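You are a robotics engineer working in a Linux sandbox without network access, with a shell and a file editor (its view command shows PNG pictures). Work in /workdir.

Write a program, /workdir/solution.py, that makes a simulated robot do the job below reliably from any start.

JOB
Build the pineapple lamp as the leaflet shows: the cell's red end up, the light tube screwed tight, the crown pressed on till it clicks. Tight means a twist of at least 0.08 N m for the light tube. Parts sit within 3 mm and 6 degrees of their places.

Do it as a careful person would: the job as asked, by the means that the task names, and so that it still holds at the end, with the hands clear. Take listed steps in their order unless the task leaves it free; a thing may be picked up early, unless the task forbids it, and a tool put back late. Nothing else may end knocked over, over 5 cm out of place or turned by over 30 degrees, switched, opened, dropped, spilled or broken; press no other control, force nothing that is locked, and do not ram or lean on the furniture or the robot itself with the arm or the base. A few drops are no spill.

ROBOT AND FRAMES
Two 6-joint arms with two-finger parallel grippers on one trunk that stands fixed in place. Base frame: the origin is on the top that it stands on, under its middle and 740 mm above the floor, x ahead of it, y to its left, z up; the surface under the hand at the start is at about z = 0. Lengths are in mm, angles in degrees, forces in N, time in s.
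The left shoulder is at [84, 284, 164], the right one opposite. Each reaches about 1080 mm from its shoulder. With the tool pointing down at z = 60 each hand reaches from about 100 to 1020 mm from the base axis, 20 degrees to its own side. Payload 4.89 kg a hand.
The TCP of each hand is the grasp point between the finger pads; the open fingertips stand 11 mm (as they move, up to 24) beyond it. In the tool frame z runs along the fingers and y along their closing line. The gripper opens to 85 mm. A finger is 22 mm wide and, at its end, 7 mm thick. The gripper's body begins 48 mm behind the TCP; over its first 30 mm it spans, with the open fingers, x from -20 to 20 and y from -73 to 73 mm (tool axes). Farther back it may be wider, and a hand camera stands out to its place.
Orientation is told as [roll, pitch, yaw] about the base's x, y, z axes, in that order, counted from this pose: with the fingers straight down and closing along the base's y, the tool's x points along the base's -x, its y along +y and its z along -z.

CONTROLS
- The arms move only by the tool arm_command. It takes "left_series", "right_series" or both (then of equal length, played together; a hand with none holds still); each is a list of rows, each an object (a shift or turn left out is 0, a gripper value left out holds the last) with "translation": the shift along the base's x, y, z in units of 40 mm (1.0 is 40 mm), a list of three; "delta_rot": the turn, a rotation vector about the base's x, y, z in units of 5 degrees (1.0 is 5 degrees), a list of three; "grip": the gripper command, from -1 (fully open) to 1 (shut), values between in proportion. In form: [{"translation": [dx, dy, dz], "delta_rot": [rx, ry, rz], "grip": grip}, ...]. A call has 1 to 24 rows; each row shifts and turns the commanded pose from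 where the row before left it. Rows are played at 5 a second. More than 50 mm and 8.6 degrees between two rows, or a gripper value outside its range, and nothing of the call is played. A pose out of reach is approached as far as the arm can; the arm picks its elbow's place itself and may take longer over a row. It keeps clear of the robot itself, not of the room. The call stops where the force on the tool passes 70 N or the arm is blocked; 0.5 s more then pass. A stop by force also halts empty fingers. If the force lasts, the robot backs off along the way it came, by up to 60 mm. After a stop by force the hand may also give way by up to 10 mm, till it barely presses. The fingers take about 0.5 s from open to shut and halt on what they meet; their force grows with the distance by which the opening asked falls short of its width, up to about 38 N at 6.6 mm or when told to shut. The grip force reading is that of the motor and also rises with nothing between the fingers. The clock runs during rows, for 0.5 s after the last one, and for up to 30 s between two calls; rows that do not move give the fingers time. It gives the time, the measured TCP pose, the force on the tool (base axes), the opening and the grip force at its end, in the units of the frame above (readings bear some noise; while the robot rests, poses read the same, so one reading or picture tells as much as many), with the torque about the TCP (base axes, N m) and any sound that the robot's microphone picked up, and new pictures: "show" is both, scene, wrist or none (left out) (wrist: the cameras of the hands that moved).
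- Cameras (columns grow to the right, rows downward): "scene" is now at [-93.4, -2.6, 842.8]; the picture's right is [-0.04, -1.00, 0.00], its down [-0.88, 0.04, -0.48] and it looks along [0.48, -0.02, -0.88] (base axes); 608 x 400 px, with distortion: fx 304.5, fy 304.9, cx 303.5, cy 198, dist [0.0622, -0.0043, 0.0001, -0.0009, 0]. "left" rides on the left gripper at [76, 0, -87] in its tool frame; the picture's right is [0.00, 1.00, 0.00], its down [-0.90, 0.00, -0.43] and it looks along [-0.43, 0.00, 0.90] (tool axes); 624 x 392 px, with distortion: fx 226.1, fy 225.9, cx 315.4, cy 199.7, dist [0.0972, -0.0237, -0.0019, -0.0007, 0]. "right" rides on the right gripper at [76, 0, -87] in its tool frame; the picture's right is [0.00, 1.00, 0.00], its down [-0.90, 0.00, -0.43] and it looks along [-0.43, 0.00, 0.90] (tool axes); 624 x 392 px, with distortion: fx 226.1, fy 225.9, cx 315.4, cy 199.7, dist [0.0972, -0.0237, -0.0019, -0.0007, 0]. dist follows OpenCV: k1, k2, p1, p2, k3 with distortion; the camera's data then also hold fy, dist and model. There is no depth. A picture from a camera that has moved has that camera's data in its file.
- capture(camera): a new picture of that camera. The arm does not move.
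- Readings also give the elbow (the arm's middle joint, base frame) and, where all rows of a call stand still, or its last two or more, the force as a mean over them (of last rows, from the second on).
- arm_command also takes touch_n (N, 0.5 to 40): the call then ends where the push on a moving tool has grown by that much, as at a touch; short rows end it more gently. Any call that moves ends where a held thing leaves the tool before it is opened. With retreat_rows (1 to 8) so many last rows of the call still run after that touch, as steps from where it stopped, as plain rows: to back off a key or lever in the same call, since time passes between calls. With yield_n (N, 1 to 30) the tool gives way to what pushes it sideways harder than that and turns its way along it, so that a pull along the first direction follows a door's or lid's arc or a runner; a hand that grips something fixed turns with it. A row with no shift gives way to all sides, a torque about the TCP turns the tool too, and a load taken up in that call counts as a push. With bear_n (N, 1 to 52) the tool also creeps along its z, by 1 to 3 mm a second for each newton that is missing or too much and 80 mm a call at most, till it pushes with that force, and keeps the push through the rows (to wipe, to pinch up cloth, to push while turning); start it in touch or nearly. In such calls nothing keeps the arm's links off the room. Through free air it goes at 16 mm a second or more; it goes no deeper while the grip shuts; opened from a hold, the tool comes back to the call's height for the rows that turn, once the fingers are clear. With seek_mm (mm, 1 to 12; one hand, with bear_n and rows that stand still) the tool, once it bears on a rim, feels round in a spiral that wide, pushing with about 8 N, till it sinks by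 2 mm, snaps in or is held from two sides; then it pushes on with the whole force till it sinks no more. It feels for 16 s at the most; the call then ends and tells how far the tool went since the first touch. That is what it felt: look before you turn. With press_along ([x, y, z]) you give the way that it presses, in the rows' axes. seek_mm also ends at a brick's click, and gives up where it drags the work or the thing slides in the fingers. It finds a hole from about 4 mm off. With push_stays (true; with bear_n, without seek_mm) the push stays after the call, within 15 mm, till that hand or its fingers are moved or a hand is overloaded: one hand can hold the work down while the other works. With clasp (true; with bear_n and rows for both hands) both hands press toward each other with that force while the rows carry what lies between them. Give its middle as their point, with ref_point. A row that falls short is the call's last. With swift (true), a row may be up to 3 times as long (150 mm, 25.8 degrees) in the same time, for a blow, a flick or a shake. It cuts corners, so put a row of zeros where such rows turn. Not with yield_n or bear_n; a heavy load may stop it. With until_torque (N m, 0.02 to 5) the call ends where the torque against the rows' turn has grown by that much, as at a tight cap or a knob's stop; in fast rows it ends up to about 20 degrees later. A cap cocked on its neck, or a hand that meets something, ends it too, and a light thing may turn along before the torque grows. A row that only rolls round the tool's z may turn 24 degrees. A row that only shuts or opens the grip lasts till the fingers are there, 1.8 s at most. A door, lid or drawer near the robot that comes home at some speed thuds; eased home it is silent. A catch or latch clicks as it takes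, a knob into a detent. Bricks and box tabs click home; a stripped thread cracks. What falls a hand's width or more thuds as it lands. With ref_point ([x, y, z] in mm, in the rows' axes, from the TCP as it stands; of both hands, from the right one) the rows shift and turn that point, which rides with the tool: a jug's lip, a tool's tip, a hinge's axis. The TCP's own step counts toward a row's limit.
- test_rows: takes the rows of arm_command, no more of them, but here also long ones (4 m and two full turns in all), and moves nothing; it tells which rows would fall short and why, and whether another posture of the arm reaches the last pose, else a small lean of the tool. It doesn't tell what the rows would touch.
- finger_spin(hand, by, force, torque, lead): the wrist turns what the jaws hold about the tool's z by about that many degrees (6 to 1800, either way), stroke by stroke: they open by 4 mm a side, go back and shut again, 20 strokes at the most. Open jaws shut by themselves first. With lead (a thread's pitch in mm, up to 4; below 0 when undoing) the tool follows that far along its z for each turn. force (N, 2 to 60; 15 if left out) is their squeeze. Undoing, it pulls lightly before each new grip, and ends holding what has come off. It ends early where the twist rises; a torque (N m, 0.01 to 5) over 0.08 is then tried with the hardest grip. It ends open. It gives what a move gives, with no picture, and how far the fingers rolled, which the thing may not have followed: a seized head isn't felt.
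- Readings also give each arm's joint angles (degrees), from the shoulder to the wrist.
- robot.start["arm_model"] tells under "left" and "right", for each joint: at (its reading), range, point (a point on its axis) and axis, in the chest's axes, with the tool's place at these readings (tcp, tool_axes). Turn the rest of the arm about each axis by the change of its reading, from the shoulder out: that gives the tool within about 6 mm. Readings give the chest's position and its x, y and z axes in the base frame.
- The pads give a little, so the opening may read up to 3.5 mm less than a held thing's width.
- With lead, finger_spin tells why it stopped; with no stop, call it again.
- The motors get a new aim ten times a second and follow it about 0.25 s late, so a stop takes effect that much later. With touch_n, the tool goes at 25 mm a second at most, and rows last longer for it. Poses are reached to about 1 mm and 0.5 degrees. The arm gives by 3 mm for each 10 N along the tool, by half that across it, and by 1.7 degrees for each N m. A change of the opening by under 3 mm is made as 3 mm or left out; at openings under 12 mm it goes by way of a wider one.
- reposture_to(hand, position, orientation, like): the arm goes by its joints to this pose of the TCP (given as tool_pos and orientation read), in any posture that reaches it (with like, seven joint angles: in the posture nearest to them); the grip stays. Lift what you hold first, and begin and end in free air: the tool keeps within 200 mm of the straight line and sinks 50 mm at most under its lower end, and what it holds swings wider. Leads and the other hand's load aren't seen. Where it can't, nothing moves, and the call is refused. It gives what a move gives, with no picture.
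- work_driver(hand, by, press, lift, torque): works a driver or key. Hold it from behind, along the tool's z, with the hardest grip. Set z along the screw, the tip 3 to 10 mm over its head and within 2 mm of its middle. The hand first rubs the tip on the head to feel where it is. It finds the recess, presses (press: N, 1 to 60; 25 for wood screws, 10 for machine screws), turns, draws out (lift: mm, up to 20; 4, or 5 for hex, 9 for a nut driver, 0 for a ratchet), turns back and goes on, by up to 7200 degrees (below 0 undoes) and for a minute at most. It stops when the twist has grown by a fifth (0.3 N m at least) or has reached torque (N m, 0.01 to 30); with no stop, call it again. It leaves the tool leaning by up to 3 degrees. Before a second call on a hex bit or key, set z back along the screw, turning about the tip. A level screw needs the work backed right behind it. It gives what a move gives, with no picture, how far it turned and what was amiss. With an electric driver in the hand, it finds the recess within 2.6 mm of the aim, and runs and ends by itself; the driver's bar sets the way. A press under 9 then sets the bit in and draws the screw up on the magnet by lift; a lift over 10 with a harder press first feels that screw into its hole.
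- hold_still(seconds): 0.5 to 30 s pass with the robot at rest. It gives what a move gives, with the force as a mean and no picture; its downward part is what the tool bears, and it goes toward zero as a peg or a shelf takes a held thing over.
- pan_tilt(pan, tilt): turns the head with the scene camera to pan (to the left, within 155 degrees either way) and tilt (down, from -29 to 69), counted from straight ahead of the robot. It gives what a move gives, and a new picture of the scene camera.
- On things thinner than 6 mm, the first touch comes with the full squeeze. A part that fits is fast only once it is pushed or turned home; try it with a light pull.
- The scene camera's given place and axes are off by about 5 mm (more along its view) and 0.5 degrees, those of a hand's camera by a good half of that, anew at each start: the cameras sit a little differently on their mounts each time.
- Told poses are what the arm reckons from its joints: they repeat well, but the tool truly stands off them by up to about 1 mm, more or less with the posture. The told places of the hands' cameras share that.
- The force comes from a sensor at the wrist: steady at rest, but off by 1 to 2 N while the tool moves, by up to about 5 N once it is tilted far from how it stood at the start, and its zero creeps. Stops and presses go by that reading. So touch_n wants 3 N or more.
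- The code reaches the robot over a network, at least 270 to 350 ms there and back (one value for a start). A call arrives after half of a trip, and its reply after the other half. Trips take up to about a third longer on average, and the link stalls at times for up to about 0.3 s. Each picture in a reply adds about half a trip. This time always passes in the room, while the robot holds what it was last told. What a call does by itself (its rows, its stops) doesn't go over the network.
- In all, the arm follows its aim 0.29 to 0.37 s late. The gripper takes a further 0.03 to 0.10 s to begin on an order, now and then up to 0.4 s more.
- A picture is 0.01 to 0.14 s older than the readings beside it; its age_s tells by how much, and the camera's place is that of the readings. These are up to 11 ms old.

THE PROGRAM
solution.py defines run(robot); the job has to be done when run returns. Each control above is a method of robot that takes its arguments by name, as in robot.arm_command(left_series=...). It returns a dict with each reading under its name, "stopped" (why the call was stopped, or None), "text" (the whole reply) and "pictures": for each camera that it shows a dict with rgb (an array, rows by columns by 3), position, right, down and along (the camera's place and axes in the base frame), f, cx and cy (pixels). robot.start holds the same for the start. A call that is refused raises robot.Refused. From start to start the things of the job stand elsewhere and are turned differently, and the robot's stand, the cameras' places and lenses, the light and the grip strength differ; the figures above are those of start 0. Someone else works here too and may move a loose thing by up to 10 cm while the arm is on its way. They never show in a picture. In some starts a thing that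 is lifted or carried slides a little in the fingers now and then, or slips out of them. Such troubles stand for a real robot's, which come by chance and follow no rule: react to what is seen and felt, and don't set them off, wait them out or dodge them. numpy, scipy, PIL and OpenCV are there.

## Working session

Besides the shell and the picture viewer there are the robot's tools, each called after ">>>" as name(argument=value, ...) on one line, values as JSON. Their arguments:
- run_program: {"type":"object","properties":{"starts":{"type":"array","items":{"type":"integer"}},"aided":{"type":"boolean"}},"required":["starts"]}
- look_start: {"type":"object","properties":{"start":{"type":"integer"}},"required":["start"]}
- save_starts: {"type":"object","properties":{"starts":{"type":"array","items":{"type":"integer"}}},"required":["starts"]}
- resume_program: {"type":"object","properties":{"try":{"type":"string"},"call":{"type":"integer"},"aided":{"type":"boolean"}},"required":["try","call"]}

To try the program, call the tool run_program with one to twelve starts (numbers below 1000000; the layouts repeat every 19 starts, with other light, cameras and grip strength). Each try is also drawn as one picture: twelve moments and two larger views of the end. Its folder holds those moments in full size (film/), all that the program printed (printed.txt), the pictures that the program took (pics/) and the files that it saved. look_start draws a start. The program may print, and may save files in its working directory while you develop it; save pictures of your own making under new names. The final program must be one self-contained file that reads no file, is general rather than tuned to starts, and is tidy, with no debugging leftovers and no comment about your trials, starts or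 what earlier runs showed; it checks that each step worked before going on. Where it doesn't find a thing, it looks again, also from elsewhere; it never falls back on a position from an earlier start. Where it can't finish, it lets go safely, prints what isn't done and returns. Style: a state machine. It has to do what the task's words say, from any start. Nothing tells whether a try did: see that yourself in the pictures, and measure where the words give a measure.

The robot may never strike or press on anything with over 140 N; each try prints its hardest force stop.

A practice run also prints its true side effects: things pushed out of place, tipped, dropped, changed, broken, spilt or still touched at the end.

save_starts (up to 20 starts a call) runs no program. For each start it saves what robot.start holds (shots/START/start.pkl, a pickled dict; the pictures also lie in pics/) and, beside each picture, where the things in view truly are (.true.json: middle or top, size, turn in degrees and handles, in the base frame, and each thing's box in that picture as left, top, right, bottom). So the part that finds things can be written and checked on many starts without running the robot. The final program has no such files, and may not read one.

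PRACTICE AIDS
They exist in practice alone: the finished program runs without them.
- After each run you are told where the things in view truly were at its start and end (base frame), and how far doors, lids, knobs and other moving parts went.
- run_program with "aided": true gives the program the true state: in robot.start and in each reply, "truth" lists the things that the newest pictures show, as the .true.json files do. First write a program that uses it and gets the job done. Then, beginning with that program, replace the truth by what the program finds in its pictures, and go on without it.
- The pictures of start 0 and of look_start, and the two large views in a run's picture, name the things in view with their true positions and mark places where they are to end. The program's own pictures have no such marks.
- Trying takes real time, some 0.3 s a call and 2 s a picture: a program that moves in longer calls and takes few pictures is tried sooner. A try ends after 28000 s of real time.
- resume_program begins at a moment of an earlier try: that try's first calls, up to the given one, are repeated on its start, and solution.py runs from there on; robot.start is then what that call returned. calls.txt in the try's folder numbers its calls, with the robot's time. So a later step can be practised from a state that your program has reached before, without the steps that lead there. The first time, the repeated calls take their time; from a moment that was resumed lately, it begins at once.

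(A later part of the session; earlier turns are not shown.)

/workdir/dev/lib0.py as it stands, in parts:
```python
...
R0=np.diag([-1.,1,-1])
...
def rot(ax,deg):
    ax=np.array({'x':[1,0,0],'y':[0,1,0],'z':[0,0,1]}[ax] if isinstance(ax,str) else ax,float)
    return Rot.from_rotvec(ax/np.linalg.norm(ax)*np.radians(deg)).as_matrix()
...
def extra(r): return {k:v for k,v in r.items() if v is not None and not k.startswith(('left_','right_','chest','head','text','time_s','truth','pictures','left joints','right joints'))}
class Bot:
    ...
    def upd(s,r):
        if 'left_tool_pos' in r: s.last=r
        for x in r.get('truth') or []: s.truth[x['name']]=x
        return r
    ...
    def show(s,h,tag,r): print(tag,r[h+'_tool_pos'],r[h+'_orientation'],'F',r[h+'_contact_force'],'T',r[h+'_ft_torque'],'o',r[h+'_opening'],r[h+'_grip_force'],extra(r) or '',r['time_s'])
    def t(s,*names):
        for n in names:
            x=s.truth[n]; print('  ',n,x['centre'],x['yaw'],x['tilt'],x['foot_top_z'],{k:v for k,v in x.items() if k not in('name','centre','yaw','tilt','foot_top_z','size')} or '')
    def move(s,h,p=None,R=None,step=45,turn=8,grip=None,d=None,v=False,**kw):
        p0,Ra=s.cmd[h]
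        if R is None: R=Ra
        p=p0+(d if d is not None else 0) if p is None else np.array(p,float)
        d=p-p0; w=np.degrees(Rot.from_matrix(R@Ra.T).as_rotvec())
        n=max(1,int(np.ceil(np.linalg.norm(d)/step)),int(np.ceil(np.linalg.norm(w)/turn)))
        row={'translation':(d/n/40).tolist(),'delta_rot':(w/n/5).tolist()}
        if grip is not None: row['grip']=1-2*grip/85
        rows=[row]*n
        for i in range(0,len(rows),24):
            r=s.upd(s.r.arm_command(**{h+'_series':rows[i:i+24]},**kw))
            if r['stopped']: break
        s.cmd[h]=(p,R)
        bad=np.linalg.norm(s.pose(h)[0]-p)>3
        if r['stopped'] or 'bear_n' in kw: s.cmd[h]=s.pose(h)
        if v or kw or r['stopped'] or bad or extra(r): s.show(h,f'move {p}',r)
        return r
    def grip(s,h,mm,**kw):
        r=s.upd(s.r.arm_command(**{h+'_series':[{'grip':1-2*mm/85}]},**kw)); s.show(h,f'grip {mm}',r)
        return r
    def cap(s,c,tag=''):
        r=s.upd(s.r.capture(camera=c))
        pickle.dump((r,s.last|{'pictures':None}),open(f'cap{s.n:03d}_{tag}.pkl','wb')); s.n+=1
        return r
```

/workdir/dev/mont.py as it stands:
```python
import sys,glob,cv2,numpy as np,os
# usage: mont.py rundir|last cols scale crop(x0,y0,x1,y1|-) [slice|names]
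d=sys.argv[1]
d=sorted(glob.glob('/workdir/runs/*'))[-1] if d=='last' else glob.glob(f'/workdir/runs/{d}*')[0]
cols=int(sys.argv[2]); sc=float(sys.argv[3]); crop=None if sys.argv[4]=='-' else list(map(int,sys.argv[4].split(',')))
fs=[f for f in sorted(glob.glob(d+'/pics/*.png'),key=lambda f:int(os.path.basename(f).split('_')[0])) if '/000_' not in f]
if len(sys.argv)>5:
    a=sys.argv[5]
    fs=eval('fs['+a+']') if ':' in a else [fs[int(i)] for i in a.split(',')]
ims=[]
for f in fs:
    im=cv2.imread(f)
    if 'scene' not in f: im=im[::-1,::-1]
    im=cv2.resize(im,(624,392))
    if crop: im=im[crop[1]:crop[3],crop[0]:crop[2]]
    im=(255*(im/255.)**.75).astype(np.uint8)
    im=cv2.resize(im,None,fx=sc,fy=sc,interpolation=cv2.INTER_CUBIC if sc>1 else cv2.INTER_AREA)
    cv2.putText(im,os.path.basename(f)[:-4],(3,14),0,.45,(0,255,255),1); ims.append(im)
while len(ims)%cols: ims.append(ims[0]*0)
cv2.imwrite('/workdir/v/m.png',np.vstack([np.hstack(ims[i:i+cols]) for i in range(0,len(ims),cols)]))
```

View /workdir/v/m.png

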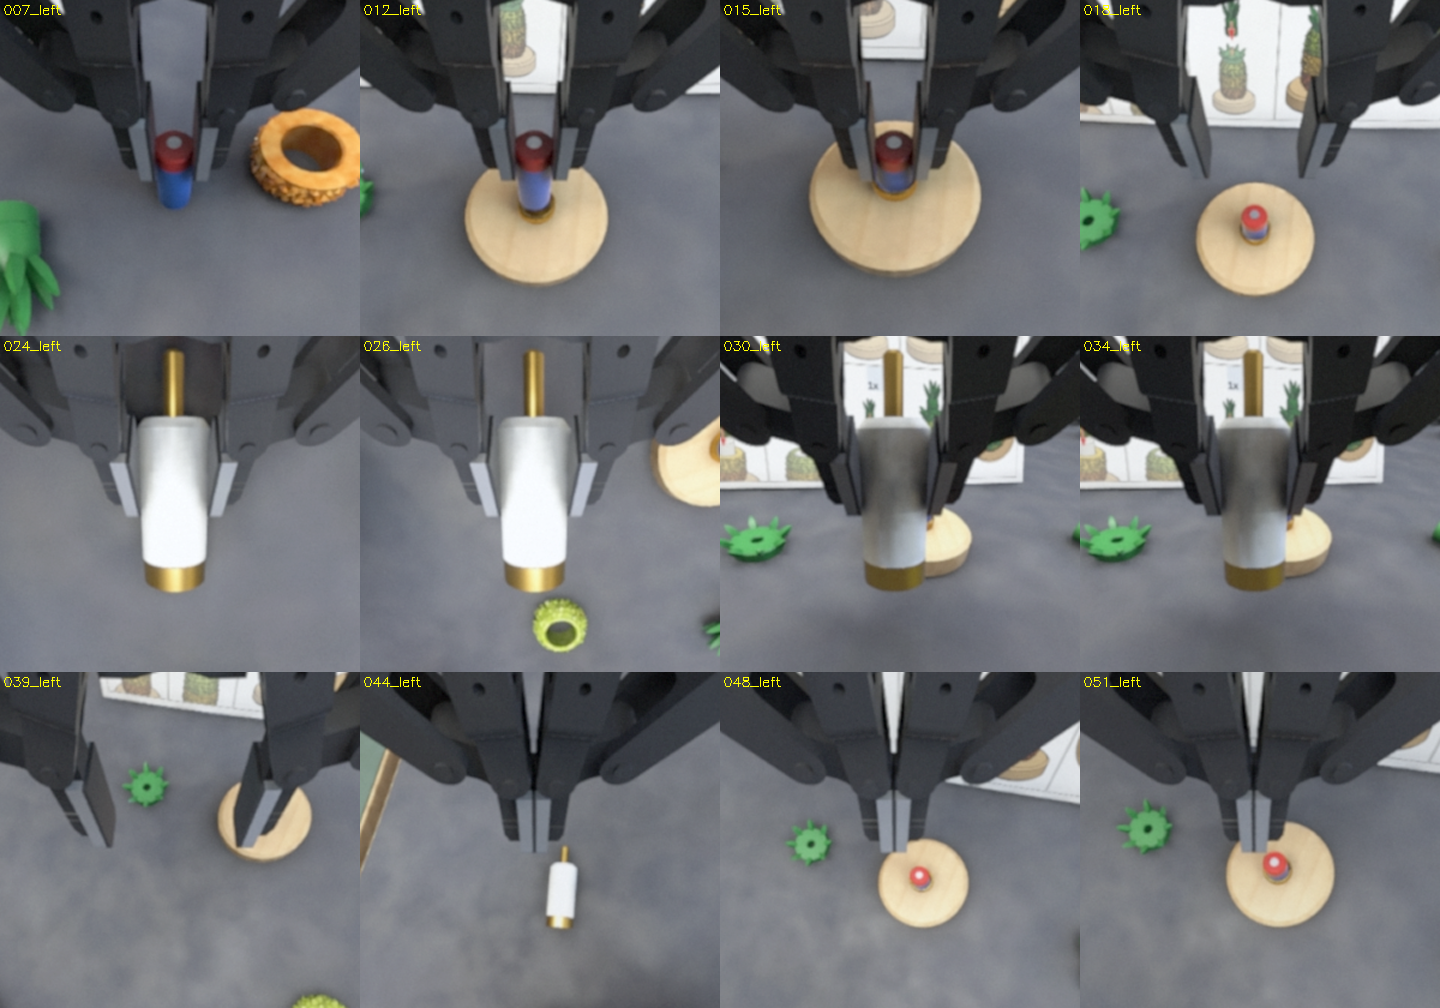

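```bash
cd /workdir; head -3 runs/005_start0/printed.txt; sed -n 10,18p runs/005_start0/calls.txt;  cat dev/lib0.py > solution.py; cat >> solution.py <<'EOF'
def run(robot):
    b=Bot(robot)
    h='left'
    C=lambda n: np.array(b.truth[n]['centre'])*[1,1,0]
    f=np.array([384,133,0.])
    c=np.array([255,195,0.]); a=rot('z',60)@[1,0,0]
    R=rot('z',60)@rot('y',45)@R0
    g=c+a*3+Z*15
    p=g-R[:,2]*6+Z*7
    b.move(h,p+Z*90,R,grip=55); b.move(h,p,step=15); b.grip(h,0)
    b.move(h,p+Z*110)
    Q=rot('z',20)@rot(np.cross(a,Z),90)
    bottom=c-a*47+Z*15
    s=np.array([300,130,0.])
    p2=s+Q@(p-bottom)
    b.move(h,p2+Z*50,Q@R)
    b.move(h,p2+Z*8); b.move(h,p2-Z*5,step=2,touch_n=4); b.cap(h); b.t('light tube')
    b.grip(h,55); b.move(h,d=-Q@R[:,2]*40+Z*40); b.move(h,s+Z*140,R0); b.cap(h); b.t('light tube')
    c=C('light tube')
    b.move(h,c+Z*66,step=20); b.grip(h,0); b.move(h,c+Z*160); b.cap(h)
    b.move(h,f+Z*160); b.move(h,f+Z*135); b.cap(h)
    b.move(h,f+Z*85,step=3,touch_n=4); b.cap(h); b.t('light tube','lamp foot')
    for i in range(3):
        r=b.upd(robot.finger_spin(hand=h,by=240,force=20,lead=2,torque=0.12)); b.show(h,'spin',r); b.cap(h); b.t('light tube','lamp foot')
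EOF
```

```text
grip 0 [387.7, -113.6, 58.5] [-0.1, -0.1, 0.0] F [0.0, 0.2, 1.0] T [-0.04, 0.0, 0.01] o 18.1 38.1  10.3
move [384. 133.  58.] [383.4, 133.4, 66.2] [0.0, -0.1, 0.1] F [0.2, 0.0, 0.8] T [-0.01, -0.01, 0.01] o 18.1 38.1 {'stopped': "stopped in row 13 (left hand): the force on the tool changed by as much as was asked; the commanded pose now lies on the row's line, as far along as the tool got", 'stopped in row 13 (left hand)': "the force on the tool changed by as much as was asked; the commanded pose now lies on the row's line, as far along as the tool got"} 19.3
   lamp cell [384.0, 133.0, 33.0] 85.0 0 [8.0, 58.0] 
10 15.7 s capture
11 19.3 s arm_command
12 19.6 s capture
13 21.1 s arm_command
14 22.4 s arm_command
15 22.7 s capture
16 25.8 s arm_command
17 30.3 s arm_command
18 31.9 s arm_command
```

>>> resume_program(try="runs/005_start0", call=14, aided=true)

```text
start 0: the program ran to its end; ended at 122 s after 27 calls; force stops 0; side effects: none; picture: runs/006_start0/film.png
truly, at the start (base frame, mm): lamp foot middle [384.0, 133.0, 17.0], turned -9.0 degrees; lamp cell middle [388.0, -114.0, 25.0], turned 85.0 degrees; orange crystal ring middle [405.0, -186.0, 12.0], turned -75.0 degrees; yellow crystal ring middle [205.0, -203.0, 12.0], turned 139.0 degrees; green crystal ring middle [196.0, 42.0, 12.0], turned 53.0 degrees; leaf collar middle [400.0, 272.0, 10.0], turned -31.0 degrees; light tube middle [255.0, 195.0, 15.0], turned 60.0 degrees; leaf crown middle [344.0, -40.0, 15.0], turned -71.0 degrees; leaflet middle [603.0, 151.0, 133.0], turned -92.0 degrees; sealed bead pot middle [700.0, -360.0, 39.0], turned -90.0 degrees; sealed bead pot middle [710.0, 510.0, 39.0], turned -90.0 degrees; sealed bead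 pot middle [690.0, 600.0, 39.0], turned -90.0 degrees
truly, at the end (base frame, mm): lamp foot middle [384.0, 132.0, 17.0], turned -30.0 degrees; orange crystal ring middle [405.0, -186.0, 12.0], turned -75.0 degrees; yellow crystal ring middle [205.0, -203.0, 12.0], turned 139.0 degrees; green crystal ring middle [196.0, 42.0, 12.0], turned 53.0 degrees; leaf collar middle [400.0, 272.0, 10.0], turned -31.0 degrees; light tube middle [384.0, 132.0, 73.0], turned -95.0 degrees; leaf crown middle [344.0, -40.0, 15.0], turned -71.0 degrees; leaflet middle [603.0, 151.0, 133.0], turned -92.0 degrees; sealed bead pot middle [700.0, -360.0, 39.0], turned -90.0 degrees
grip 0 [259.4, 200.9, 25.9] [-0.2, 45.2, 59.9] F [-1.7, 0.6, 1.5] T [0.0, -0.21, 0.19] o 30.0 38.6  29.4
move [298.05 118.93  49.24] [298.9, 118.4, 54.9] [0.1, -44.9, 79.7] F [2.2, -0.6, 0.9] T [0.09, 0.23, 0.22] o 29.6 38.0 {'stopped': "stopped in row 6 (left hand): the force on the tool changed by as much as was asked; the commanded pose now lies on the row's line, as far along as the tool got", 'stopped in row 6 (left hand)': "the force on the tool changed by as much as was asked; the commanded pose now lies on the row's line, as far along as the tool got"} 37.5
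   light tube [300.0, 128.0, 47.0] -95.0 1 [0.0, 95.0] 
grip 55 [298.9, 118.4, 54.8] [0.0, -44.9, 79.7] F [2.4, -0.8, 0.5] T [0.08, 0.26, 0.25] o 54.8 0.1  39.3
   light tube [300.0, 127.0, 47.0] -95.0 0 [0.0, 94.0] 
grip 0 [299.7, 126.8, 65.7] [0.0, -0.1, 0.0] F [-0.4, 0.4, 0.9] T [-0.07, -0.04, 0.01] o 30.0 37.2  47.7
move [384. 133.  85.] [383.8, 132.8, 95.7] [0.0, -0.1, 0.0] F [-1.4, 0.5, 0.6] T [-0.03, -0.07, 0.02] o 30.0 37.7 {'stopped': "stopped in row 16 (left hand): the force on the tool changed by as much as was asked; the commanded pose now lies on the row's line, as far along as the tool got", 'stopped in row 16 (left hand)': "the force on the tool changed by as much as was asked; the commanded pose now lies on the row's line, as far along as the tool got"} 56.6
   light tube [384.0, 133.0, 77.0] -95.0 1 [30.0, 124.0] 
   lamp foot [384.0, 133.0, 17.0] -10.0 1 [0.0, 34.0] 
spin [384.6, 132.9, 94.5] [0.4, -0.2, -60.1] F [-0.5, 0.0, 0.2] T [-0.01, -0.07, 0.01] o 44.4 0.0 {'fingers rolled': 240.0, 'strokes': 3} 75.7
   light tube [385.0, 133.0, 75.0] 25.0 0 [28.0, 122.0] 
   lamp foot [385.0, 133.0, 17.0] -13.0 0 [0.0, 33.0] 
spin [384.7, 133.2, 94.0] [0.4, -0.2, -120.2] F [-0.6, 0.1, 0.0] T [-0.02, -0.08, 0.0] o 44.4 0.2 {'fingers rolled': 240.0, 'strokes': 3} 94.7
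   light tube [385.0, 135.0, 74.0] 145.0 0 [27.0, 121.0] 
   lamp foot [385.0, 135.0, 17.0] -17.0 0 [0.0, 33.0] 
spin [385.1, 132.7, 94.0] [0.0, -0.8, 0.2] F [-0.5, 0.1, -0.1] T [-0.01, -0.06, 0.01] o 44.4 0.0 {'fingers rolled': 240.0, 'strokes': 3} 121.4
   light tube [384.0, 132.0, 73.0] -95.0 0 [26.0, 120.0] 
   lamp foot [384.0, 132.0, 17.0] -30.0 0 [0.0, 33.0]
```

```bash
cd /workdir; python3 dev/mont.py last 4 1.2 162,20,462,300; tail -9 $(ls -d runs/* | tail -1)/calls.txt
```

```text
33 52.5 s capture
34 56.6 s arm_command
35 56.9 s capture
36 75.7 s finger_spin
37 76.0 s capture
38 94.7 s finger_spin
39 95.0 s capture
40 121.4 s finger_spin
41 121.8 s capture
```

View /workdir/v/m.png

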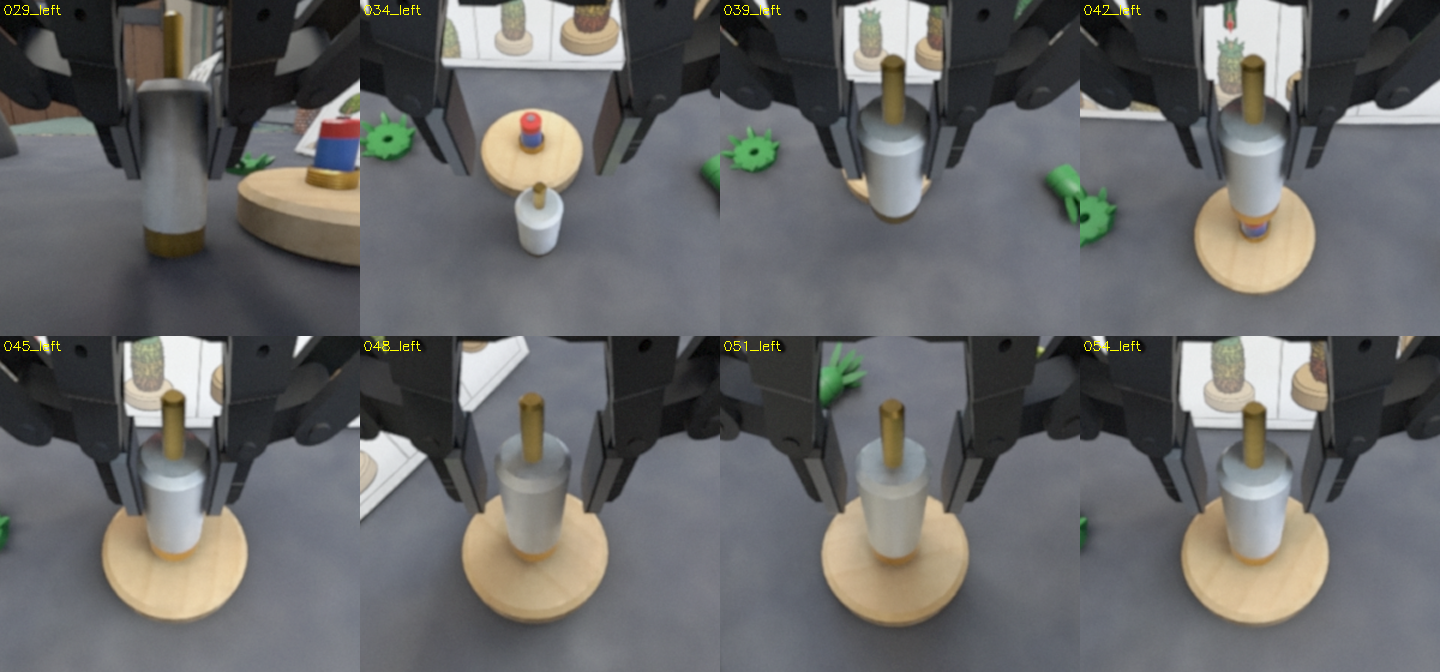

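```bash
cd /workdir; sed -i "s/^def extra(r): .*/def extra(r): return {k[:40]:str(v)[:150] for k,v in r.items() if v is not None and not k.startswith(('left_','right_','chest','head','text','time_s','truth','pictures','left joints','right joints','stopped in'))}/" dev/lib0.py; cat dev/lib0.py > solution.py; cat >> solution.py <<'EOF'
def run(robot):
    b=Bot(robot)
    h='left'
    def roll(deg,per,**kw):
        n=int(np.ceil(abs(deg)/per))
        r=b.upd(robot.arm_command(left_series=[{'delta_rot':[0,0,-deg/n/5]}]*n,**kw)); return r
    for i in range(6):
        b.upd(robot.arm_command(left_series=[{'grip':-.1}]))
        roll(-120 if i==0 else -240,24)
        b.upd(robot.arm_command(left_series=[{'grip':1}]))
        r=roll(240,12,bear_n=10,until_torque=.15); b.show(h,'turn',r); b.cap(h); b.t('light tube','lamp foot')
        if r['stopped']: break
    r=b.upd(robot.hold_still(seconds=1)); b.show(h,'hold',r)
EOF
```

```text
(no output)
```

>>> resume_program(try="runs/006_start0", call=34, aided=true)

```text
start 0: the program ran to its end; ended at 114 s after 26 calls; force stops 0; side effects: wj lamp tube is still touched; picture: runs/007_start0/film.png
truly, at the start (base frame, mm): lamp foot middle [384.0, 133.0, 17.0], turned -9.0 degrees; lamp cell middle [388.0, -114.0, 25.0], turned 85.0 degrees; orange crystal ring middle [405.0, -186.0, 12.0], turned -75.0 degrees; yellow crystal ring middle [205.0, -203.0, 12.0], turned 139.0 degrees; green crystal ring middle [196.0, 42.0, 12.0], turned 53.0 degrees; leaf collar middle [400.0, 272.0, 10.0], turned -31.0 degrees; light tube middle [255.0, 195.0, 15.0], turned 60.0 degrees; leaf crown middle [344.0, -40.0, 15.0], turned -71.0 degrees; leaflet middle [603.0, 151.0, 133.0], turned -92.0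 degrees; sealed bead pot middle [700.0, -360.0, 39.0], turned -90.0 degrees; sealed bead pot middle [710.0, 510.0, 39.0], turned -90.0 degrees; sealed bead pot middle [690.0, 600.0, 39.0], turned -90.0 degrees
truly, at the end (base frame, mm): lamp foot middle [384.0, 132.0, 17.0], turned -12.0 degrees; orange crystal ring middle [405.0, -186.0, 12.0], turned -75.0 degrees; yellow crystal ring middle [205.0, -203.0, 12.0], turned 139.0 degrees; green crystal ring middle [196.0, 42.0, 12.0], turned 53.0 degrees; leaf collar middle [400.0, 272.0, 10.0], turned -31.0 degrees; light tube middle [384.0, 132.0, 71.0], turned -96.0 degrees; leaf crown middle [344.0, -40.0, 15.0], turned -71.0 degrees; leaflet middle [603.0, 151.0, 133.0], turned -92.0 degrees; sealed bead pot middle [700.0, -360.0, 39.0], turned -90.0 degrees
turn [384.2, 132.3, 94.7] [0.3, 0.1, -119.7] F [-3.5, 1.9, 10.8] T [0.06, -0.17, 0.03] o 30.0 38.1  65.8
   light tube [384.0, 132.0, 75.0] 24.0 0 [28.0, 122.0] 
   lamp foot [384.0, 132.0, 17.0] -10.0 0 [0.0, 33.0] 
turn [384.1, 132.6, 90.1] [0.1, -0.1, -119.8] F [-2.9, -0.9, 8.1] T [-0.04, -0.02, 0.03] o 29.6 38.1  77.4
   light tube [384.0, 133.0, 74.0] 144.0 0 [27.0, 121.0] 
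   lamp foot [384.0, 133.0, 17.0] -10.0 0 [0.0, 33.0] 
turn [384.0, 132.6, 85.5] [0.0, -0.1, -119.9] F [-2.4, 1.5, 8.5] T [-0.04, 0.02, 0.03] o 29.6 37.7  89.4
   light tube [384.0, 132.0, 73.0] -96.0 0 [26.0, 120.0] 
   lamp foot [384.0, 132.0, 17.0] -10.0 0 [0.0, 33.0] 
turn [383.9, 132.5, 81.1] [0.2, -0.1, -119.9] F [-3.6, 1.9, 8.2] T [-0.03, 0.02, 0.02] o 30.0 38.0  101.5
   light tube [384.0, 132.0, 72.0] 24.0 0 [25.0, 119.0] 
   lamp foot [384.0, 132.0, 17.0] -10.0 0 [0.0, 33.0] 
turn [384.0, 132.0, 76.9] [0.1, -0.2, -2.0] F [-0.3, -0.7, -0.1] T [-0.04, -0.06, -0.06] o 30.0 37.7 {'stopped': 'stopped in row 12 (left hand): the torque grew by the amount asked; the commanded pose is now the measured one'} 111.8
   light tube [384.0, 132.0, 71.0] -96.0 0 [24.0, 118.0] 
   lamp foot [384.0, 132.0, 17.0] -12.0 0 [0.0, 33.0] 
hold [384.1, 132.0, 76.9] [0.1, -0.2, -1.8] F [-0.5, -0.6, 0.0] T [-0.05, -0.06, -0.02] o 30.0 37.6  114.1
```

```bash
cd /workdir; tail -8 runs/007_start0/calls.txt; cat dev/lib0.py > solution.py; cat >> solution.py <<'EOF'
def run(robot):
    b=Bot(robot)
    h='left'
    def roll(deg,per,**kw):
        n=int(np.ceil(abs(deg)/per))
        r=b.upd(robot.arm_command(left_series=[{'delta_rot':[0,0,-deg/n/5]}]*n+[{}]*2,**kw)); sh(r); return r
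    def sh(r): print(r['left_tool_pos'][2],r['left_orientation'][2],r['left_contact_force'],r['left_ft_torque'][2],extra(r) or '')
    def tr(): b.cap(h); print('   tube',b.truth['light tube']['yaw'],'foot',b.truth['lamp foot']['yaw'])
    sh(b.last)
    sh(b.move(h,d=-Z*3))
    roll(90,15); tr()
    for i in range(12):
        roll(4,2)
        if i%3==2: tr()
    sh(b.move(h,d=-Z*3))
    for i in range(3): roll(5,2)
    tr()
    sh(b.move(h,d=-Z*4))
    for i in range(4): roll(6,2)
    tr()
    b.grip(h,50); tr()
    b.move(h,d=Z*80); tr()
EOF
```

```text
53 101.5 s arm_command
54 101.8 s capture
55 103.7 s arm_command
56 106.7 s arm_command
57 108.6 s arm_command
58 111.8 s arm_command
59 112.1 s capture
60 114.1 s hold_still
```

>>> resume_program(try="runs/007_start0", call=57, aided=true)

```text
start 0: the program ran to its end; ended at 156 s after 34 calls; force stops 0; side effects: none; picture: runs/008_start0/film.png
truly, at the start (base frame, mm): lamp foot middle [384.0, 133.0, 17.0], turned -9.0 degrees; lamp cell middle [388.0, -114.0, 25.0], turned 85.0 degrees; orange crystal ring middle [405.0, -186.0, 12.0], turned -75.0 degrees; yellow crystal ring middle [205.0, -203.0, 12.0], turned 139.0 degrees; green crystal ring middle [196.0, 42.0, 12.0], turned 53.0 degrees; leaf collar middle [400.0, 272.0, 10.0], turned -31.0 degrees; light tube middle [255.0, 195.0, 15.0], turned 60.0 degrees; leaf crown middle [344.0, -40.0, 15.0], turned -71.0 degrees; leaflet middle [603.0, 151.0, 133.0], turned -92.0 degrees; sealed bead pot middle [700.0, -360.0, 39.0], turned -90.0 degrees; sealed bead pot middle [710.0, 510.0, 39.0], turned -90.0 degrees; sealed bead pot middle [690.0, 600.0, 39.0], turned -90.0 degrees
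truly, at the end (base frame, mm): lamp foot middle [386.0, 132.0, 17.0], turned -47.0 degrees; orange crystal ring middle [405.0, -186.0, 12.0], turned -75.0 degrees; yellow crystal ring middle [205.0, -203.0, 12.0], turned 139.0 degrees; green crystal ring middle [196.0, 42.0, 12.0], turned 53.0 degrees; leaf collar middle [400.0, 272.0, 10.0], turned -31.0 degrees; light tube middle [386.0, 132.0, 71.0], turned -133.0 degrees; leaf crown middle [344.0, -40.0, 15.0], turned -71.0 degrees; leaflet middle [603.0, 151.0, 133.0], turned -92.0 degrees; sealed bead pot middle [700.0, -360.0, 39.0], turned -90.0 degrees
77.6 120.1 [-1.0, 0.9, 0.4] 0.01 {'arm_model': "{'left': {'at': [-9.92, 0.02, 0.0, 90.91, 90.96, 90.0, -9.91], 'range': [[-170.0, 170.0], [-95.0, 112.0], [0.0, 0.0], [2.0, 164.0], [-66.0, 273.0], [-"}
77.5 120.1 [-3.0, 1.5, 8.6] 0.02 
77.1 30.3 [-1.6, 0.8, 5.8] 0.03 
   tube -66.0 foot -10.0
77.1 26.2 [-1.8, 1.1, 5.3] 0.04 
76.8 22.3 [-1.9, 0.8, 5.3] 0.06 
76.8 18.4 [-2.0, 1.3, 5.6] 0.08 
   tube -78.0 foot -10.0
76.8 14.2 [-1.1, 0.9, 5.6] 0.09 
76.8 10.4 [-1.4, 1.3, 5.7] 0.13 
76.8 6.2 [-1.7, 1.0, 5.6] 0.14 
   tube -90.0 foot -10.0
76.7 2.5 [-1.7, 0.9, 5.4] 0.14 
76.7 -1.4 [-1.2, 0.9, 5.3] 0.17 
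76.7 -5.4 [-1.0, 0.9, 5.5] 0.19 
   tube -102.0 foot -15.0
76.7 -9.4 [0.6, -0.9, 4.6] 0.14 
76.7 -13.4 [-0.4, -0.5, 5.3] 0.19 
76.7 -17.4 [-1.7, -0.9, 5.7] 0.16 
   tube -114.0 foot -27.0
move [383.8 132.4  71.6] [384.2, 132.5, 76.7] [0.2, -0.2, -17.5] F [-3.7, 2.1, 14.1] T [-0.04, 0.02, 0.11] o 29.6 37.7  136.6
76.7 -17.5 [-3.7, 2.1, 14.1] 0.11 
76.7 -22.0 [-1.1, 1.0, 13.2] 0.41 
76.9 -27.2 [-0.5, 1.6, 12.8] 0.38 
76.9 -32.1 [-0.6, 1.4, 12.9] 0.36 
   tube -128.0 foot -42.0
move [383.8 132.4  67.6] [385.2, 132.7, 76.8] [0.1, -0.2, -32.4] F [-3.4, 2.8, 23.8] T [0.05, 0.11, 0.26] o 29.6 37.6  144.0
76.8 -32.4 [-3.4, 2.8, 23.8] 0.26 
76.3 -38.3 [0.2, 2.1, 21.9] 0.37 
75.3 -44.3 [0.3, 2.5, 17.8] 0.33 
74.9 -50.3 [-1.0, 3.5, 18.1] 0.32 
74.5 -56.2 [0.7, 1.9, 17.9] 0.39 
   tube -133.0 foot -47.0
grip 50 [385.6, 133.0, 74.5] [0.1, -0.4, -56.4] F [-0.1, 0.3, -0.3] T [-0.04, -0.01, -0.01] o 50.3 0.1  153.9
   tube -133.0 foot -47.0
   tube -133.0 foot -47.0
```

```bash
cd /workdir; tail -2 runs/008_start0/calls.txt; cat dev/lib0.py > solution.py; cat >> solution.py <<'EOF'
def extra(r): return {k[:40]:str(v)[:60] for k,v in r.items() if v is not None and not k.startswith(('left_','right_','chest','head','text','time_s','truth','pictures','left joints','right joints','stopped in'))}
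def run(robot):
    b=Bot(robot)
    h='left'
    f=np.array([386,132,0.])
    b.move(h,f+Z*190,R0)
    for n,c,z in (('orange crystal ring',[405,-186,0],24),('yellow crystal ring',[205,-203,0],48),('green crystal ring',[196,42,0],72),('leaf collar',[400,272,0],96)):
        c=np.array(c,float)
        R=rot('z',-90)@R0 if n[0]=='y' else R0
        b.move(h,c+Z*190,R,grip=78); b.move(h,c+Z*(23 if n[0]!='l' else 25),step=30); b.grip(h,0); b.move(h,c+Z*190); b.cap(h); b.t(n)
        b.move(h,f+Z*190,R0); b.move(h,f+Z*150); b.cap(h)
        b.move(h,f+Z*(z+18),step=5,touch_n=5); b.grip(h,72); b.move(h,f+Z*190); b.cap(h); b.t(n)
    c=np.array([344,-40,0.]); a=rot('z',-161)@[1,0,0]
    R=rot('z',19)@rot('y',-50)@R0
    g=c-a*20+Z*13
    p=g-R[:,2]*13+Z*4
    b.move(h,p+Z*170,R0); b.move(h,p+Z*90,R,grip=55); b.move(h,p+Z*20); b.move(h,p,step=5,touch_n=5); b.cap(h); b.grip(h,0)
    b.move(h,p+Z*110); b.cap(h); b.t('leaf crown')
EOF
```

```text
90 155.8 s arm_command
91 156.1 s capture
```

>>> resume_program(try="runs/008_start0", call=90, aided=true)

```text
start 0: the program ran to its end; ended at 247 s after 57 calls; force stops 0; side effects: none; picture: runs/009_start0/film.png
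truly, at the start (base frame, mm): lamp foot middle [384.0, 133.0, 17.0], turned -9.0 degrees; lamp cell middle [388.0, -114.0, 25.0], turned 85.0 degrees; orange crystal ring middle [405.0, -186.0, 12.0], turned -75.0 degrees; yellow crystal ring middle [205.0, -203.0, 12.0], turned 139.0 degrees; green crystal ring middle [196.0, 42.0, 12.0], turned 53.0 degrees; leaf collar middle [400.0, 272.0, 10.0], turned -31.0 degrees; light tube middle [255.0, 195.0, 15.0], turned 60.0 degrees; leaf crown middle [344.0, -40.0, 15.0], turned -71.0 degrees; leaflet middle [603.0, 151.0, 133.0], turned -92.0 degrees; sealed bead pot middle [700.0, -360.0, 39.0], turned -90.0 degrees; sealed bead pot middle [710.0, 510.0, 39.0], turned -90.0 degrees; sealed bead pot middle [690.0, 600.0, 39.0], turned -90.0 degrees
truly, at the end (base frame, mm): lamp foot middle [386.0, 132.0, 17.0], turned -47.0 degrees; orange crystal ring middle [387.0, 132.0, 36.0], turned -72.0 degrees; yellow crystal ring middle [205.0, -203.0, 12.0], turned 139.0 degrees; green crystal ring middle [196.0, 42.0, 12.0], turned 53.0 degrees; leaf collar middle [400.0, 272.0, 10.0], turned -31.0 degrees; light tube middle [386.0, 132.0, 71.0], turned -133.0 degrees; leaf crown middle [344.0, -40.0, 15.0], turned -71.0 degrees; leaflet middle [603.0, 151.0, 133.0], turned -92.0 degrees; sealed bead pot middle [700.0, -360.0, 39.0], turned -90.0 degrees
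. 132. 150.] [389.2, 139.7, 314.9] [-0.1, 0.3, 2.2] F [-0.6, 0.6, -0.1] T [-0.09, -0.09, 0.01] o 0.0 30.2  211.3
move [386. 132.  90.] [389.5, 139.6, 254.6] [-0.1, 0.2, 2.2] F [-0.5, 0.4, -0.1] T [-0.06, -0.08, 0.0] o 0.0 30.2  215.1
grip 72 [389.5, 139.6, 254.6] [-0.1, 0.2, 2.2] F [-0.2, 0.3, 0.0] T [-0.04, -0.03, 0.0] o 72.2 0.2  216.6
move [386. 132. 190.] [389.4, 139.6, 354.5] [-0.1, 0.2, 2.2] F [-0.7, 0.0, -0.3] T [0.01, -0.12, 0.0] o 72.2 0.0  218.1
   green crystal ring [196.0, 42.0, 12.0] 53.0 0 [0.0, 24.0] 
move [400. 272. 190.] [402.7, 279.3, 354.0] [-0.3, 0.2, 2.2] F [-0.5, 0.3, -0.4] T [-0.04, -0.08, 0.01] o 78.1 0.1  220.4
move [400. 272.  25.] [403.4, 279.2, 189.7] [-0.1, 0.3, 2.2] F [-0.4, 0.5, 0.0] T [-0.08, -0.05, 0.02] o 78.1 0.0  222.5
grip 0 [403.4, 279.2, 189.4] [-0.1, 0.2, 2.2] F [-0.3, 0.4, 0.0] T [-0.06, -0.04, 0.01] o 0.0 30.6  224.2
move [400. 272. 190.] [402.9, 279.2, 354.6] [-0.1, 0.1, 2.2] F [-0.5, 0.4, -0.5] T [-0.06, -0.07, 0.0] o 0.0 30.3  225.9
   leaf collar [400.0, 272.0, 10.0] -31.0 0 [0.0, 20.0] 
move [386. 132. 190.] [388.8, 139.1, 354.4] [0.1, 0.2, 2.2] F [0.0, 0.3, -0.4] T [-0.06, 0.0, 0.01] o 0.0 30.6  228.1
move [386. 132. 150.] [389.2, 139.2, 314.1] [-0.1, 0.3, 2.2] F [-0.3, 0.3, 0.2] T [-0.05, -0.06, 0.02] o 0.0 30.9  229.3
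move [386. 132. 114.] [389.3, 139.3, 278.3] [-0.1, 0.2, 2.2] F [-0.2, 0.3, 0.0] T [-0.06, -0.03, 0.02] o 0.0 30.9  232.3
grip 72 [389.4, 139.3, 278.3] [-0.1, 0.2, 2.2] F [-0.1, 0.3, -0.4] T [-0.06, -0.02, 0.02] o 72.5 0.0  233.8
move [386. 132. 190.] [389.2, 139.2, 354.4] [-0.1, 0.1, 2.2] F [-0.6, 0.7, -0.4] T [-0.09, -0.1, 0.0] o 72.5 0.2  235.1
   leaf collar [400.0, 272.0, 10.0] -31.0 0 [0.0, 20.0] 
move [353.49 -36.73 195.36] [357.0, -29.9, 359.6] [0.1, 0.2, 2.2] F [-0.3, 0.7, -0.4] T [-0.1, -0.04, 0.0] o 72.5 0.0  237.3
move [353.49 -36.73 115.36] [356.9, -30.0, 280.0] [-3.0, -49.9, 22.5] F [1.1, 0.0, -0.9] T [-0.03, 0.05, 0.05] o 55.1 0.1  239.7
move [353.49 -36.73  45.36] [357.0, -29.0, 209.0] [-2.7, -49.9, 22.3] F [1.2, 0.5, -0.8] T [-0.07, 0.07, 0.01] o 55.1 0.0  241.0
move [353.49 -36.73  25.36] [356.8, -29.6, 189.8] [-2.6, -49.8, 22.3] F [0.8, 0.3, -1.0] T [-0.04, 0.0, 0.01] o 55.1 0.0  242.8
grip 0 [356.8, -29.6, 189.9] [-2.6, -49.8, 22.3] F [1.1, 0.1, -0.9] T [-0.03, 0.05, 0.05] o 0.0 30.3  244.8
move [353.49 -36.73 135.36] [356.7, -29.7, 300.5] [-2.6, -49.7, 22.3] F [1.1, 0.2, -1.2] T [-0.03, 0.02, 0.02] o 0.0 30.0  246.3
   leaf crown [344.0, -40.0, 15.0] -71.0 84 [-6.0, 35.0]
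```

```bash
cd /workdir; python3 dev/mont.py last 5 1.2 182,40,442,280; d=$(ls -d runs/* | tail -1); head -10 $d/printed.txt; tail -11 $d/calls.txt
```

```text
grip 0 [405.4, -186.7, 22.8] [-0.1, -0.1, -0.2] F [-0.4, 0.2, -0.2] T [-0.01, -0.05, 0.02] o 53.3 37.5  165.2
   orange crystal ring [405.0, -186.0, 179.0] -75.0 0 [167.0, 191.0] 
move [386. 132.  42.] [386.7, 131.6, 69.9] [-0.1, -0.1, -0.2] F [-0.8, 0.6, 0.9] T [-0.08, -0.09, 0.02] o 53.3 37.9 {'stopped': 'stopped in row 18 (left hand): the force on the tool changed'} 176.1
grip 72 [385.7, 131.8, 70.1] [-0.1, -0.1, -0.2] F [-0.4, 0.2, -0.2] T [-0.03, -0.07, 0.0] o 72.5 0.1  177.4
   orange crystal ring [387.0, 132.0, 36.0] -72.0 0 [24.0, 48.0] 
move [ 205. -203.  190.] [208.1, -195.9, 189.8] [0.0, 0.1, -87.9] F [-0.7, 0.0, -0.2] T [0.01, -0.1, 0.0] o 78.4 0.0 {'left hand out of reach, approached as fa': 'row 12 (row 12: the arm would meet the other arm; short by 8'} 182.7
move [ 205. -203.   23.] [208.2, -195.6, 186.5] [0.0, 0.1, -87.8] F [-0.8, 0.6, 0.1] T [-0.08, -0.11, 0.01] o 78.4 0.2 {'left hand out of reach, approached as fa': 'row 1 (row 1: the arm would meet the other arm; short by 24.'} 183.8
grip 0 [208.2, -195.7, 186.5] [0.0, 0.1, -87.8] F [-0.8, 0.4, 0.0] T [-0.05, -0.1, 0.0] o 0.0 30.1  185.4
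move [ 205. -203.  190.] [208.2, -195.5, 353.9] [0.0, 0.0, -87.8] F [-0.2, 0.3, -0.6] T [-0.04, -0.03, 0.0] o 0.0 31.1  187.1
   yellow crystal ring [205.0, -203.0, 12.0] 139.0 0 [0.0, 24.0] 
137 233.8 s arm_command
138 235.1 s arm_command
139 235.4 s capture
140 237.3 s arm_command
141 239.7 s arm_command
142 241.0 s arm_command
143 242.8 s arm_command
144 243.1 s capture
145 244.8 s arm_command
146 246.3 s arm_command
147 246.6 s capture
```

View /workdir/v/m.png

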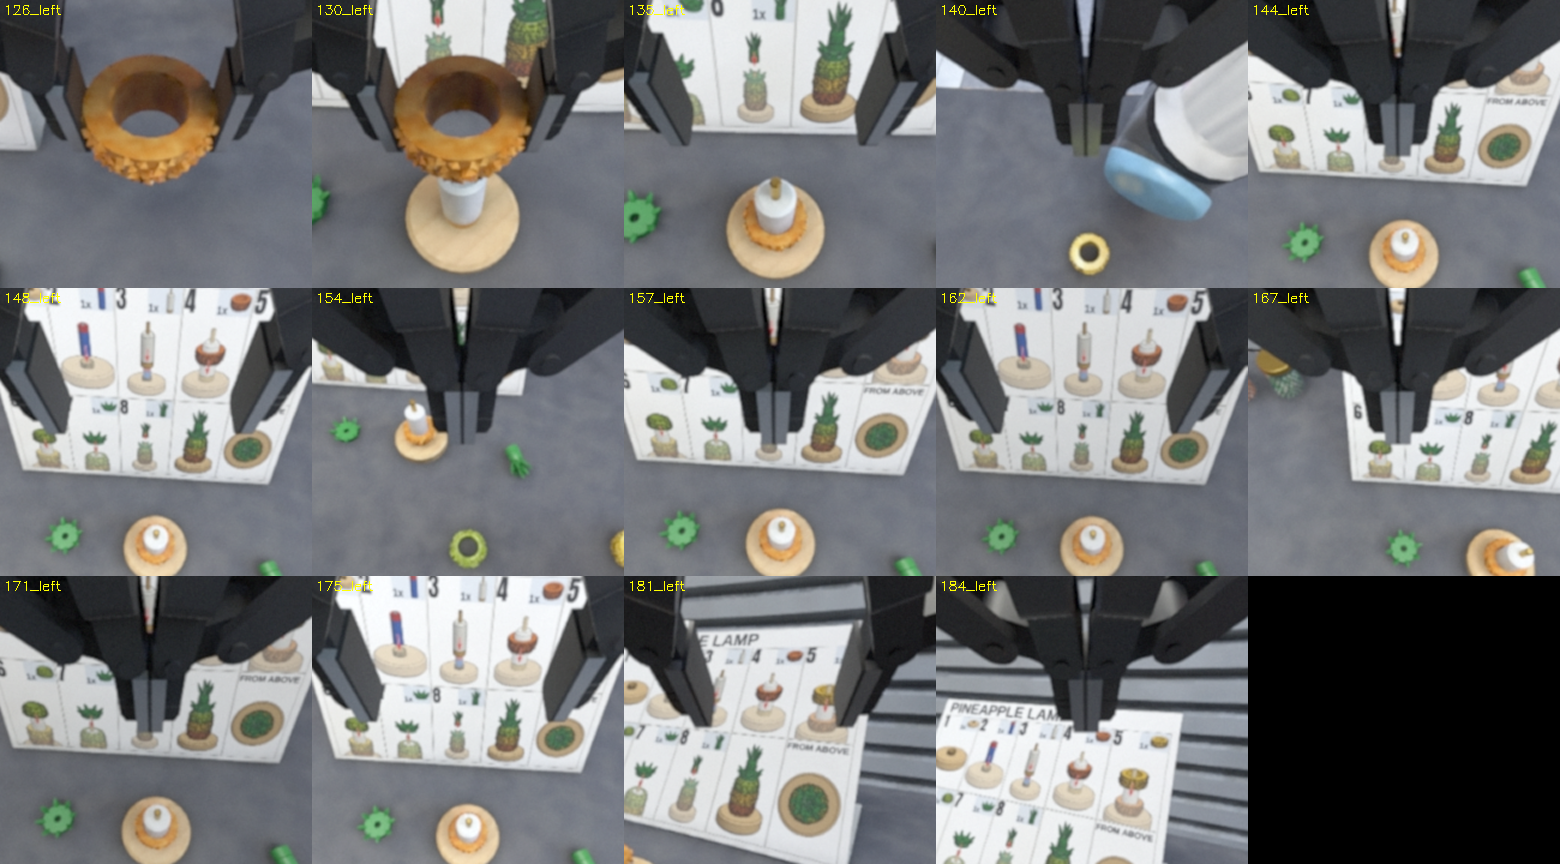

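```bash
cd /workdir; sed -n 98,103p runs/009_start0/calls.txt; sed -i "s/if r\['stopped'\] or 'bear_n' in kw: s.cmd/if r['stopped'] or 'bear_n' in kw or 'out of reach' in r['text']: s.cmd/; s/str(v)\[:150\]/str(v)[:90]/" dev/lib0.py; cat dev/lib0.py > solution.py; cat >> solution.py <<'EOF'
def run(robot):
    b=Bot(robot)
    f=np.array([386,132,0.])
    b.move('left',[400,450,300],R0)
    for n,c,z in (('yellow crystal ring',[205,-203,0],48),('green crystal ring',[196,42,0],72),('leaf collar',[400,272,0],96)):
        c=np.array(c,float)
        h='right' if n[0]!='l' else 'left'
        if h=='left': b.move('right',[400,-350,300],R0)
        R=rot('z',120)@R0 if n[0]=='y' else R0
        b.move(h,c+Z*190,R,grip=78); b.move(h,c+Z*(23 if n[0]!='l' else 25),step=30); b.grip(h,0); b.move(h,c+Z*190); b.cap(h); b.t(n)
        b.move(h,f+Z*190,R0); b.move(h,f+Z*150)
        b.move(h,f+Z*(z+18),step=5,touch_n=5); b.grip(h,72); b.move(h,f+Z*190); b.cap(h); b.t(n)
    c=np.array([344,-40,0.]); a=rot('z',-161)@[1,0,0]
    R=rot('z',19)@rot('y',-50)@R0
    g=c-a*20+Z*13
    p=g-R[:,2]*13+Z*4
    b.move(h,p+Z*170,R0); b.move(h,p+Z*90,R,grip=55); b.move(h,p+Z*20); b.move(h,p,step=5,touch_n=5); b.cap(h); b.grip(h,0)
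    b.move(h,p+Z*110); b.cap(h); b.t('leaf crown')
EOF
```

```text
98 171.1 s arm_command
99 171.4 s capture
100 176.1 s arm_command
101 177.4 s arm_command
102 178.9 s arm_command
103 179.2 s capture
```

>>> resume_program(try="runs/009_start0", call=102, aided=true)

```text
start 0: the program ran to its end; ended at 254 s after 43 calls; force stops 0; side effects: wj lamp crown is still touched; picture: runs/010_start0/film.png
truly, at the start (base frame, mm): lamp foot middle [384.0, 133.0, 17.0], turned -9.0 degrees; lamp cell middle [388.0, -114.0, 25.0], turned 85.0 degrees; orange crystal ring middle [405.0, -186.0, 12.0], turned -75.0 degrees; yellow crystal ring middle [205.0, -203.0, 12.0], turned 139.0 degrees; green crystal ring middle [196.0, 42.0, 12.0], turned 53.0 degrees; leaf collar middle [400.0, 272.0, 10.0], turned -31.0 degrees; light tube middle [255.0, 195.0, 15.0], turned 60.0 degrees; leaf crown middle [344.0, -40.0, 15.0], turned -71.0 degrees; leaflet middle [603.0, 151.0, 133.0], turned -92.0 degrees; sealed bead pot middle [700.0, -360.0, 39.0], turned -90.0 degrees; sealed bead pot middle [710.0, 510.0, 39.0], turned -90.0 degrees; sealed bead pot middle [690.0, 600.0, 39.0], turned -90.0 degrees
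truly, at the end (base frame, mm): lamp foot middle [386.0, 132.0, 17.0], turned -47.0 degrees; orange crystal ring middle [387.0, 132.0, 36.0], turned -72.0 degrees; yellow crystal ring middle [387.0, 132.0, 60.0], turned 18.0 degrees; green crystal ring middle [386.0, 132.0, 84.0], turned 53.0 degrees; leaf collar middle [386.0, 131.0, 106.0], turned -29.0 degrees; light tube middle [386.0, 132.0, 71.0], turned -133.0 degrees; leaf crown middle [344.0, -40.0, 125.0], turned -71.0 degrees; leaflet middle [603.0, 151.0, 133.0], turned -92.0 degrees; sealed bead pot middle [700.0, -360.0, 39.0], turned -90.0 degrees
grip 0 [204.9, -202.6, 24.3] [-0.1, 0.0, 120.0] F [0.3, -0.1, 0.4] T [-0.01, 0.06, 0.0] o 56.2 37.0  189.4
   yellow crystal ring [205.0, -202.0, 178.0] 138.0 0 [166.0, 190.0] 
move [386. 132.  66.] [386.7, 132.2, 72.5] [0.0, -0.1, 0.0] F [0.1, 0.0, 1.6] T [-0.04, 0.02, 0.02] o 56.2 37.5 {'stopped': 'stopped in row 17 (right hand): the force on the tool changed by as much as was asked; the'} 201.2
grip 72 [386.7, 132.2, 72.4] [0.0, -0.1, 0.0] F [0.3, 0.1, 0.5] T [-0.02, 0.06, 0.0] o 72.5 0.1  202.5
   yellow crystal ring [387.0, 132.0, 60.0] 18.0 0 [48.0, 72.0] 
grip 0 [196.3, 41.8, 23.4] [0.0, -0.1, 0.0] F [0.6, 0.4, 0.1] T [-0.06, 0.08, 0.01] o 54.0 37.0  210.5
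   green crystal ring [196.0, 42.0, 179.0] 53.0 0 [167.0, 191.0] 
move [386. 132.  90.] [386.1, 131.6, 95.6] [0.0, -0.1, 0.0] F [0.5, 0.1, 0.8] T [-0.01, 0.05, 0.02] o 54.0 38.3 {'stopped': 'stopped in row 12 (right hand): the force on the tool changed by as much as was asked; the'} 219.2
grip 72 [386.0, 131.6, 95.5] [0.0, -0.1, 0.0] F [0.4, 0.0, 0.0] T [-0.01, 0.06, 0.02] o 72.2 0.1  220.5
   green crystal ring [386.0, 132.0, 84.0] 53.0 0 [72.0, 96.0] 
grip 0 [399.7, 271.2, 25.3] [-0.1, 0.1, 0.3] F [-0.6, 0.3, 0.5] T [-0.02, -0.09, 0.0] o 55.9 37.6  231.6
   leaf collar [400.0, 271.0, 174.0] -30.0 0 [164.0, 184.0] 
move [386. 132. 114.] [386.0, 131.5, 121.7] [-0.1, 0.1, 0.3] F [-0.3, 0.0, 0.7] T [-0.03, -0.11, 0.01] o 55.9 37.4 {'stopped': 'stopped in row 8 (left hand): the force on the tool changed by as much as was asked; the c'} 239.2
grip 72 [385.9, 131.5, 121.7] [-0.1, 0.1, 0.3] F [-0.8, 0.1, -0.1] T [-0.01, -0.12, 0.01] o 71.8 0.0  240.6
   leaf collar [386.0, 131.0, 106.0] -29.0 0 [96.0, 116.0] 
move [353.49 -36.73  25.36] [353.4, -36.9, 25.0] [0.2, -49.9, 18.9] F [0.9, 0.3, -1.2] T [-0.04, 0.0, 0.02] o 54.8 0.0  249.4
grip 0 [353.3, -36.9, 25.1] [0.2, -49.9, 18.9] F [1.0, 0.3, -0.9] T [-0.05, 0.04, 0.02] o 24.1 37.6  251.4
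   leaf crown [344.0, -40.0, 125.0] -71.0 84 [104.0, 146.0]
```

```bash
cd /workdir; python3 dev/mont.py last 4 1.4 182,40,442,280; d=$(ls -d runs/* | tail -1); tail -9 $d/calls.txt
```

```text
137 242.2 s capture
138 244.1 s arm_command
139 246.4 s arm_command
140 247.7 s arm_command
141 249.4 s arm_command
142 249.7 s capture
143 251.4 s arm_command
144 253.0 s arm_command
145 253.3 s capture
```

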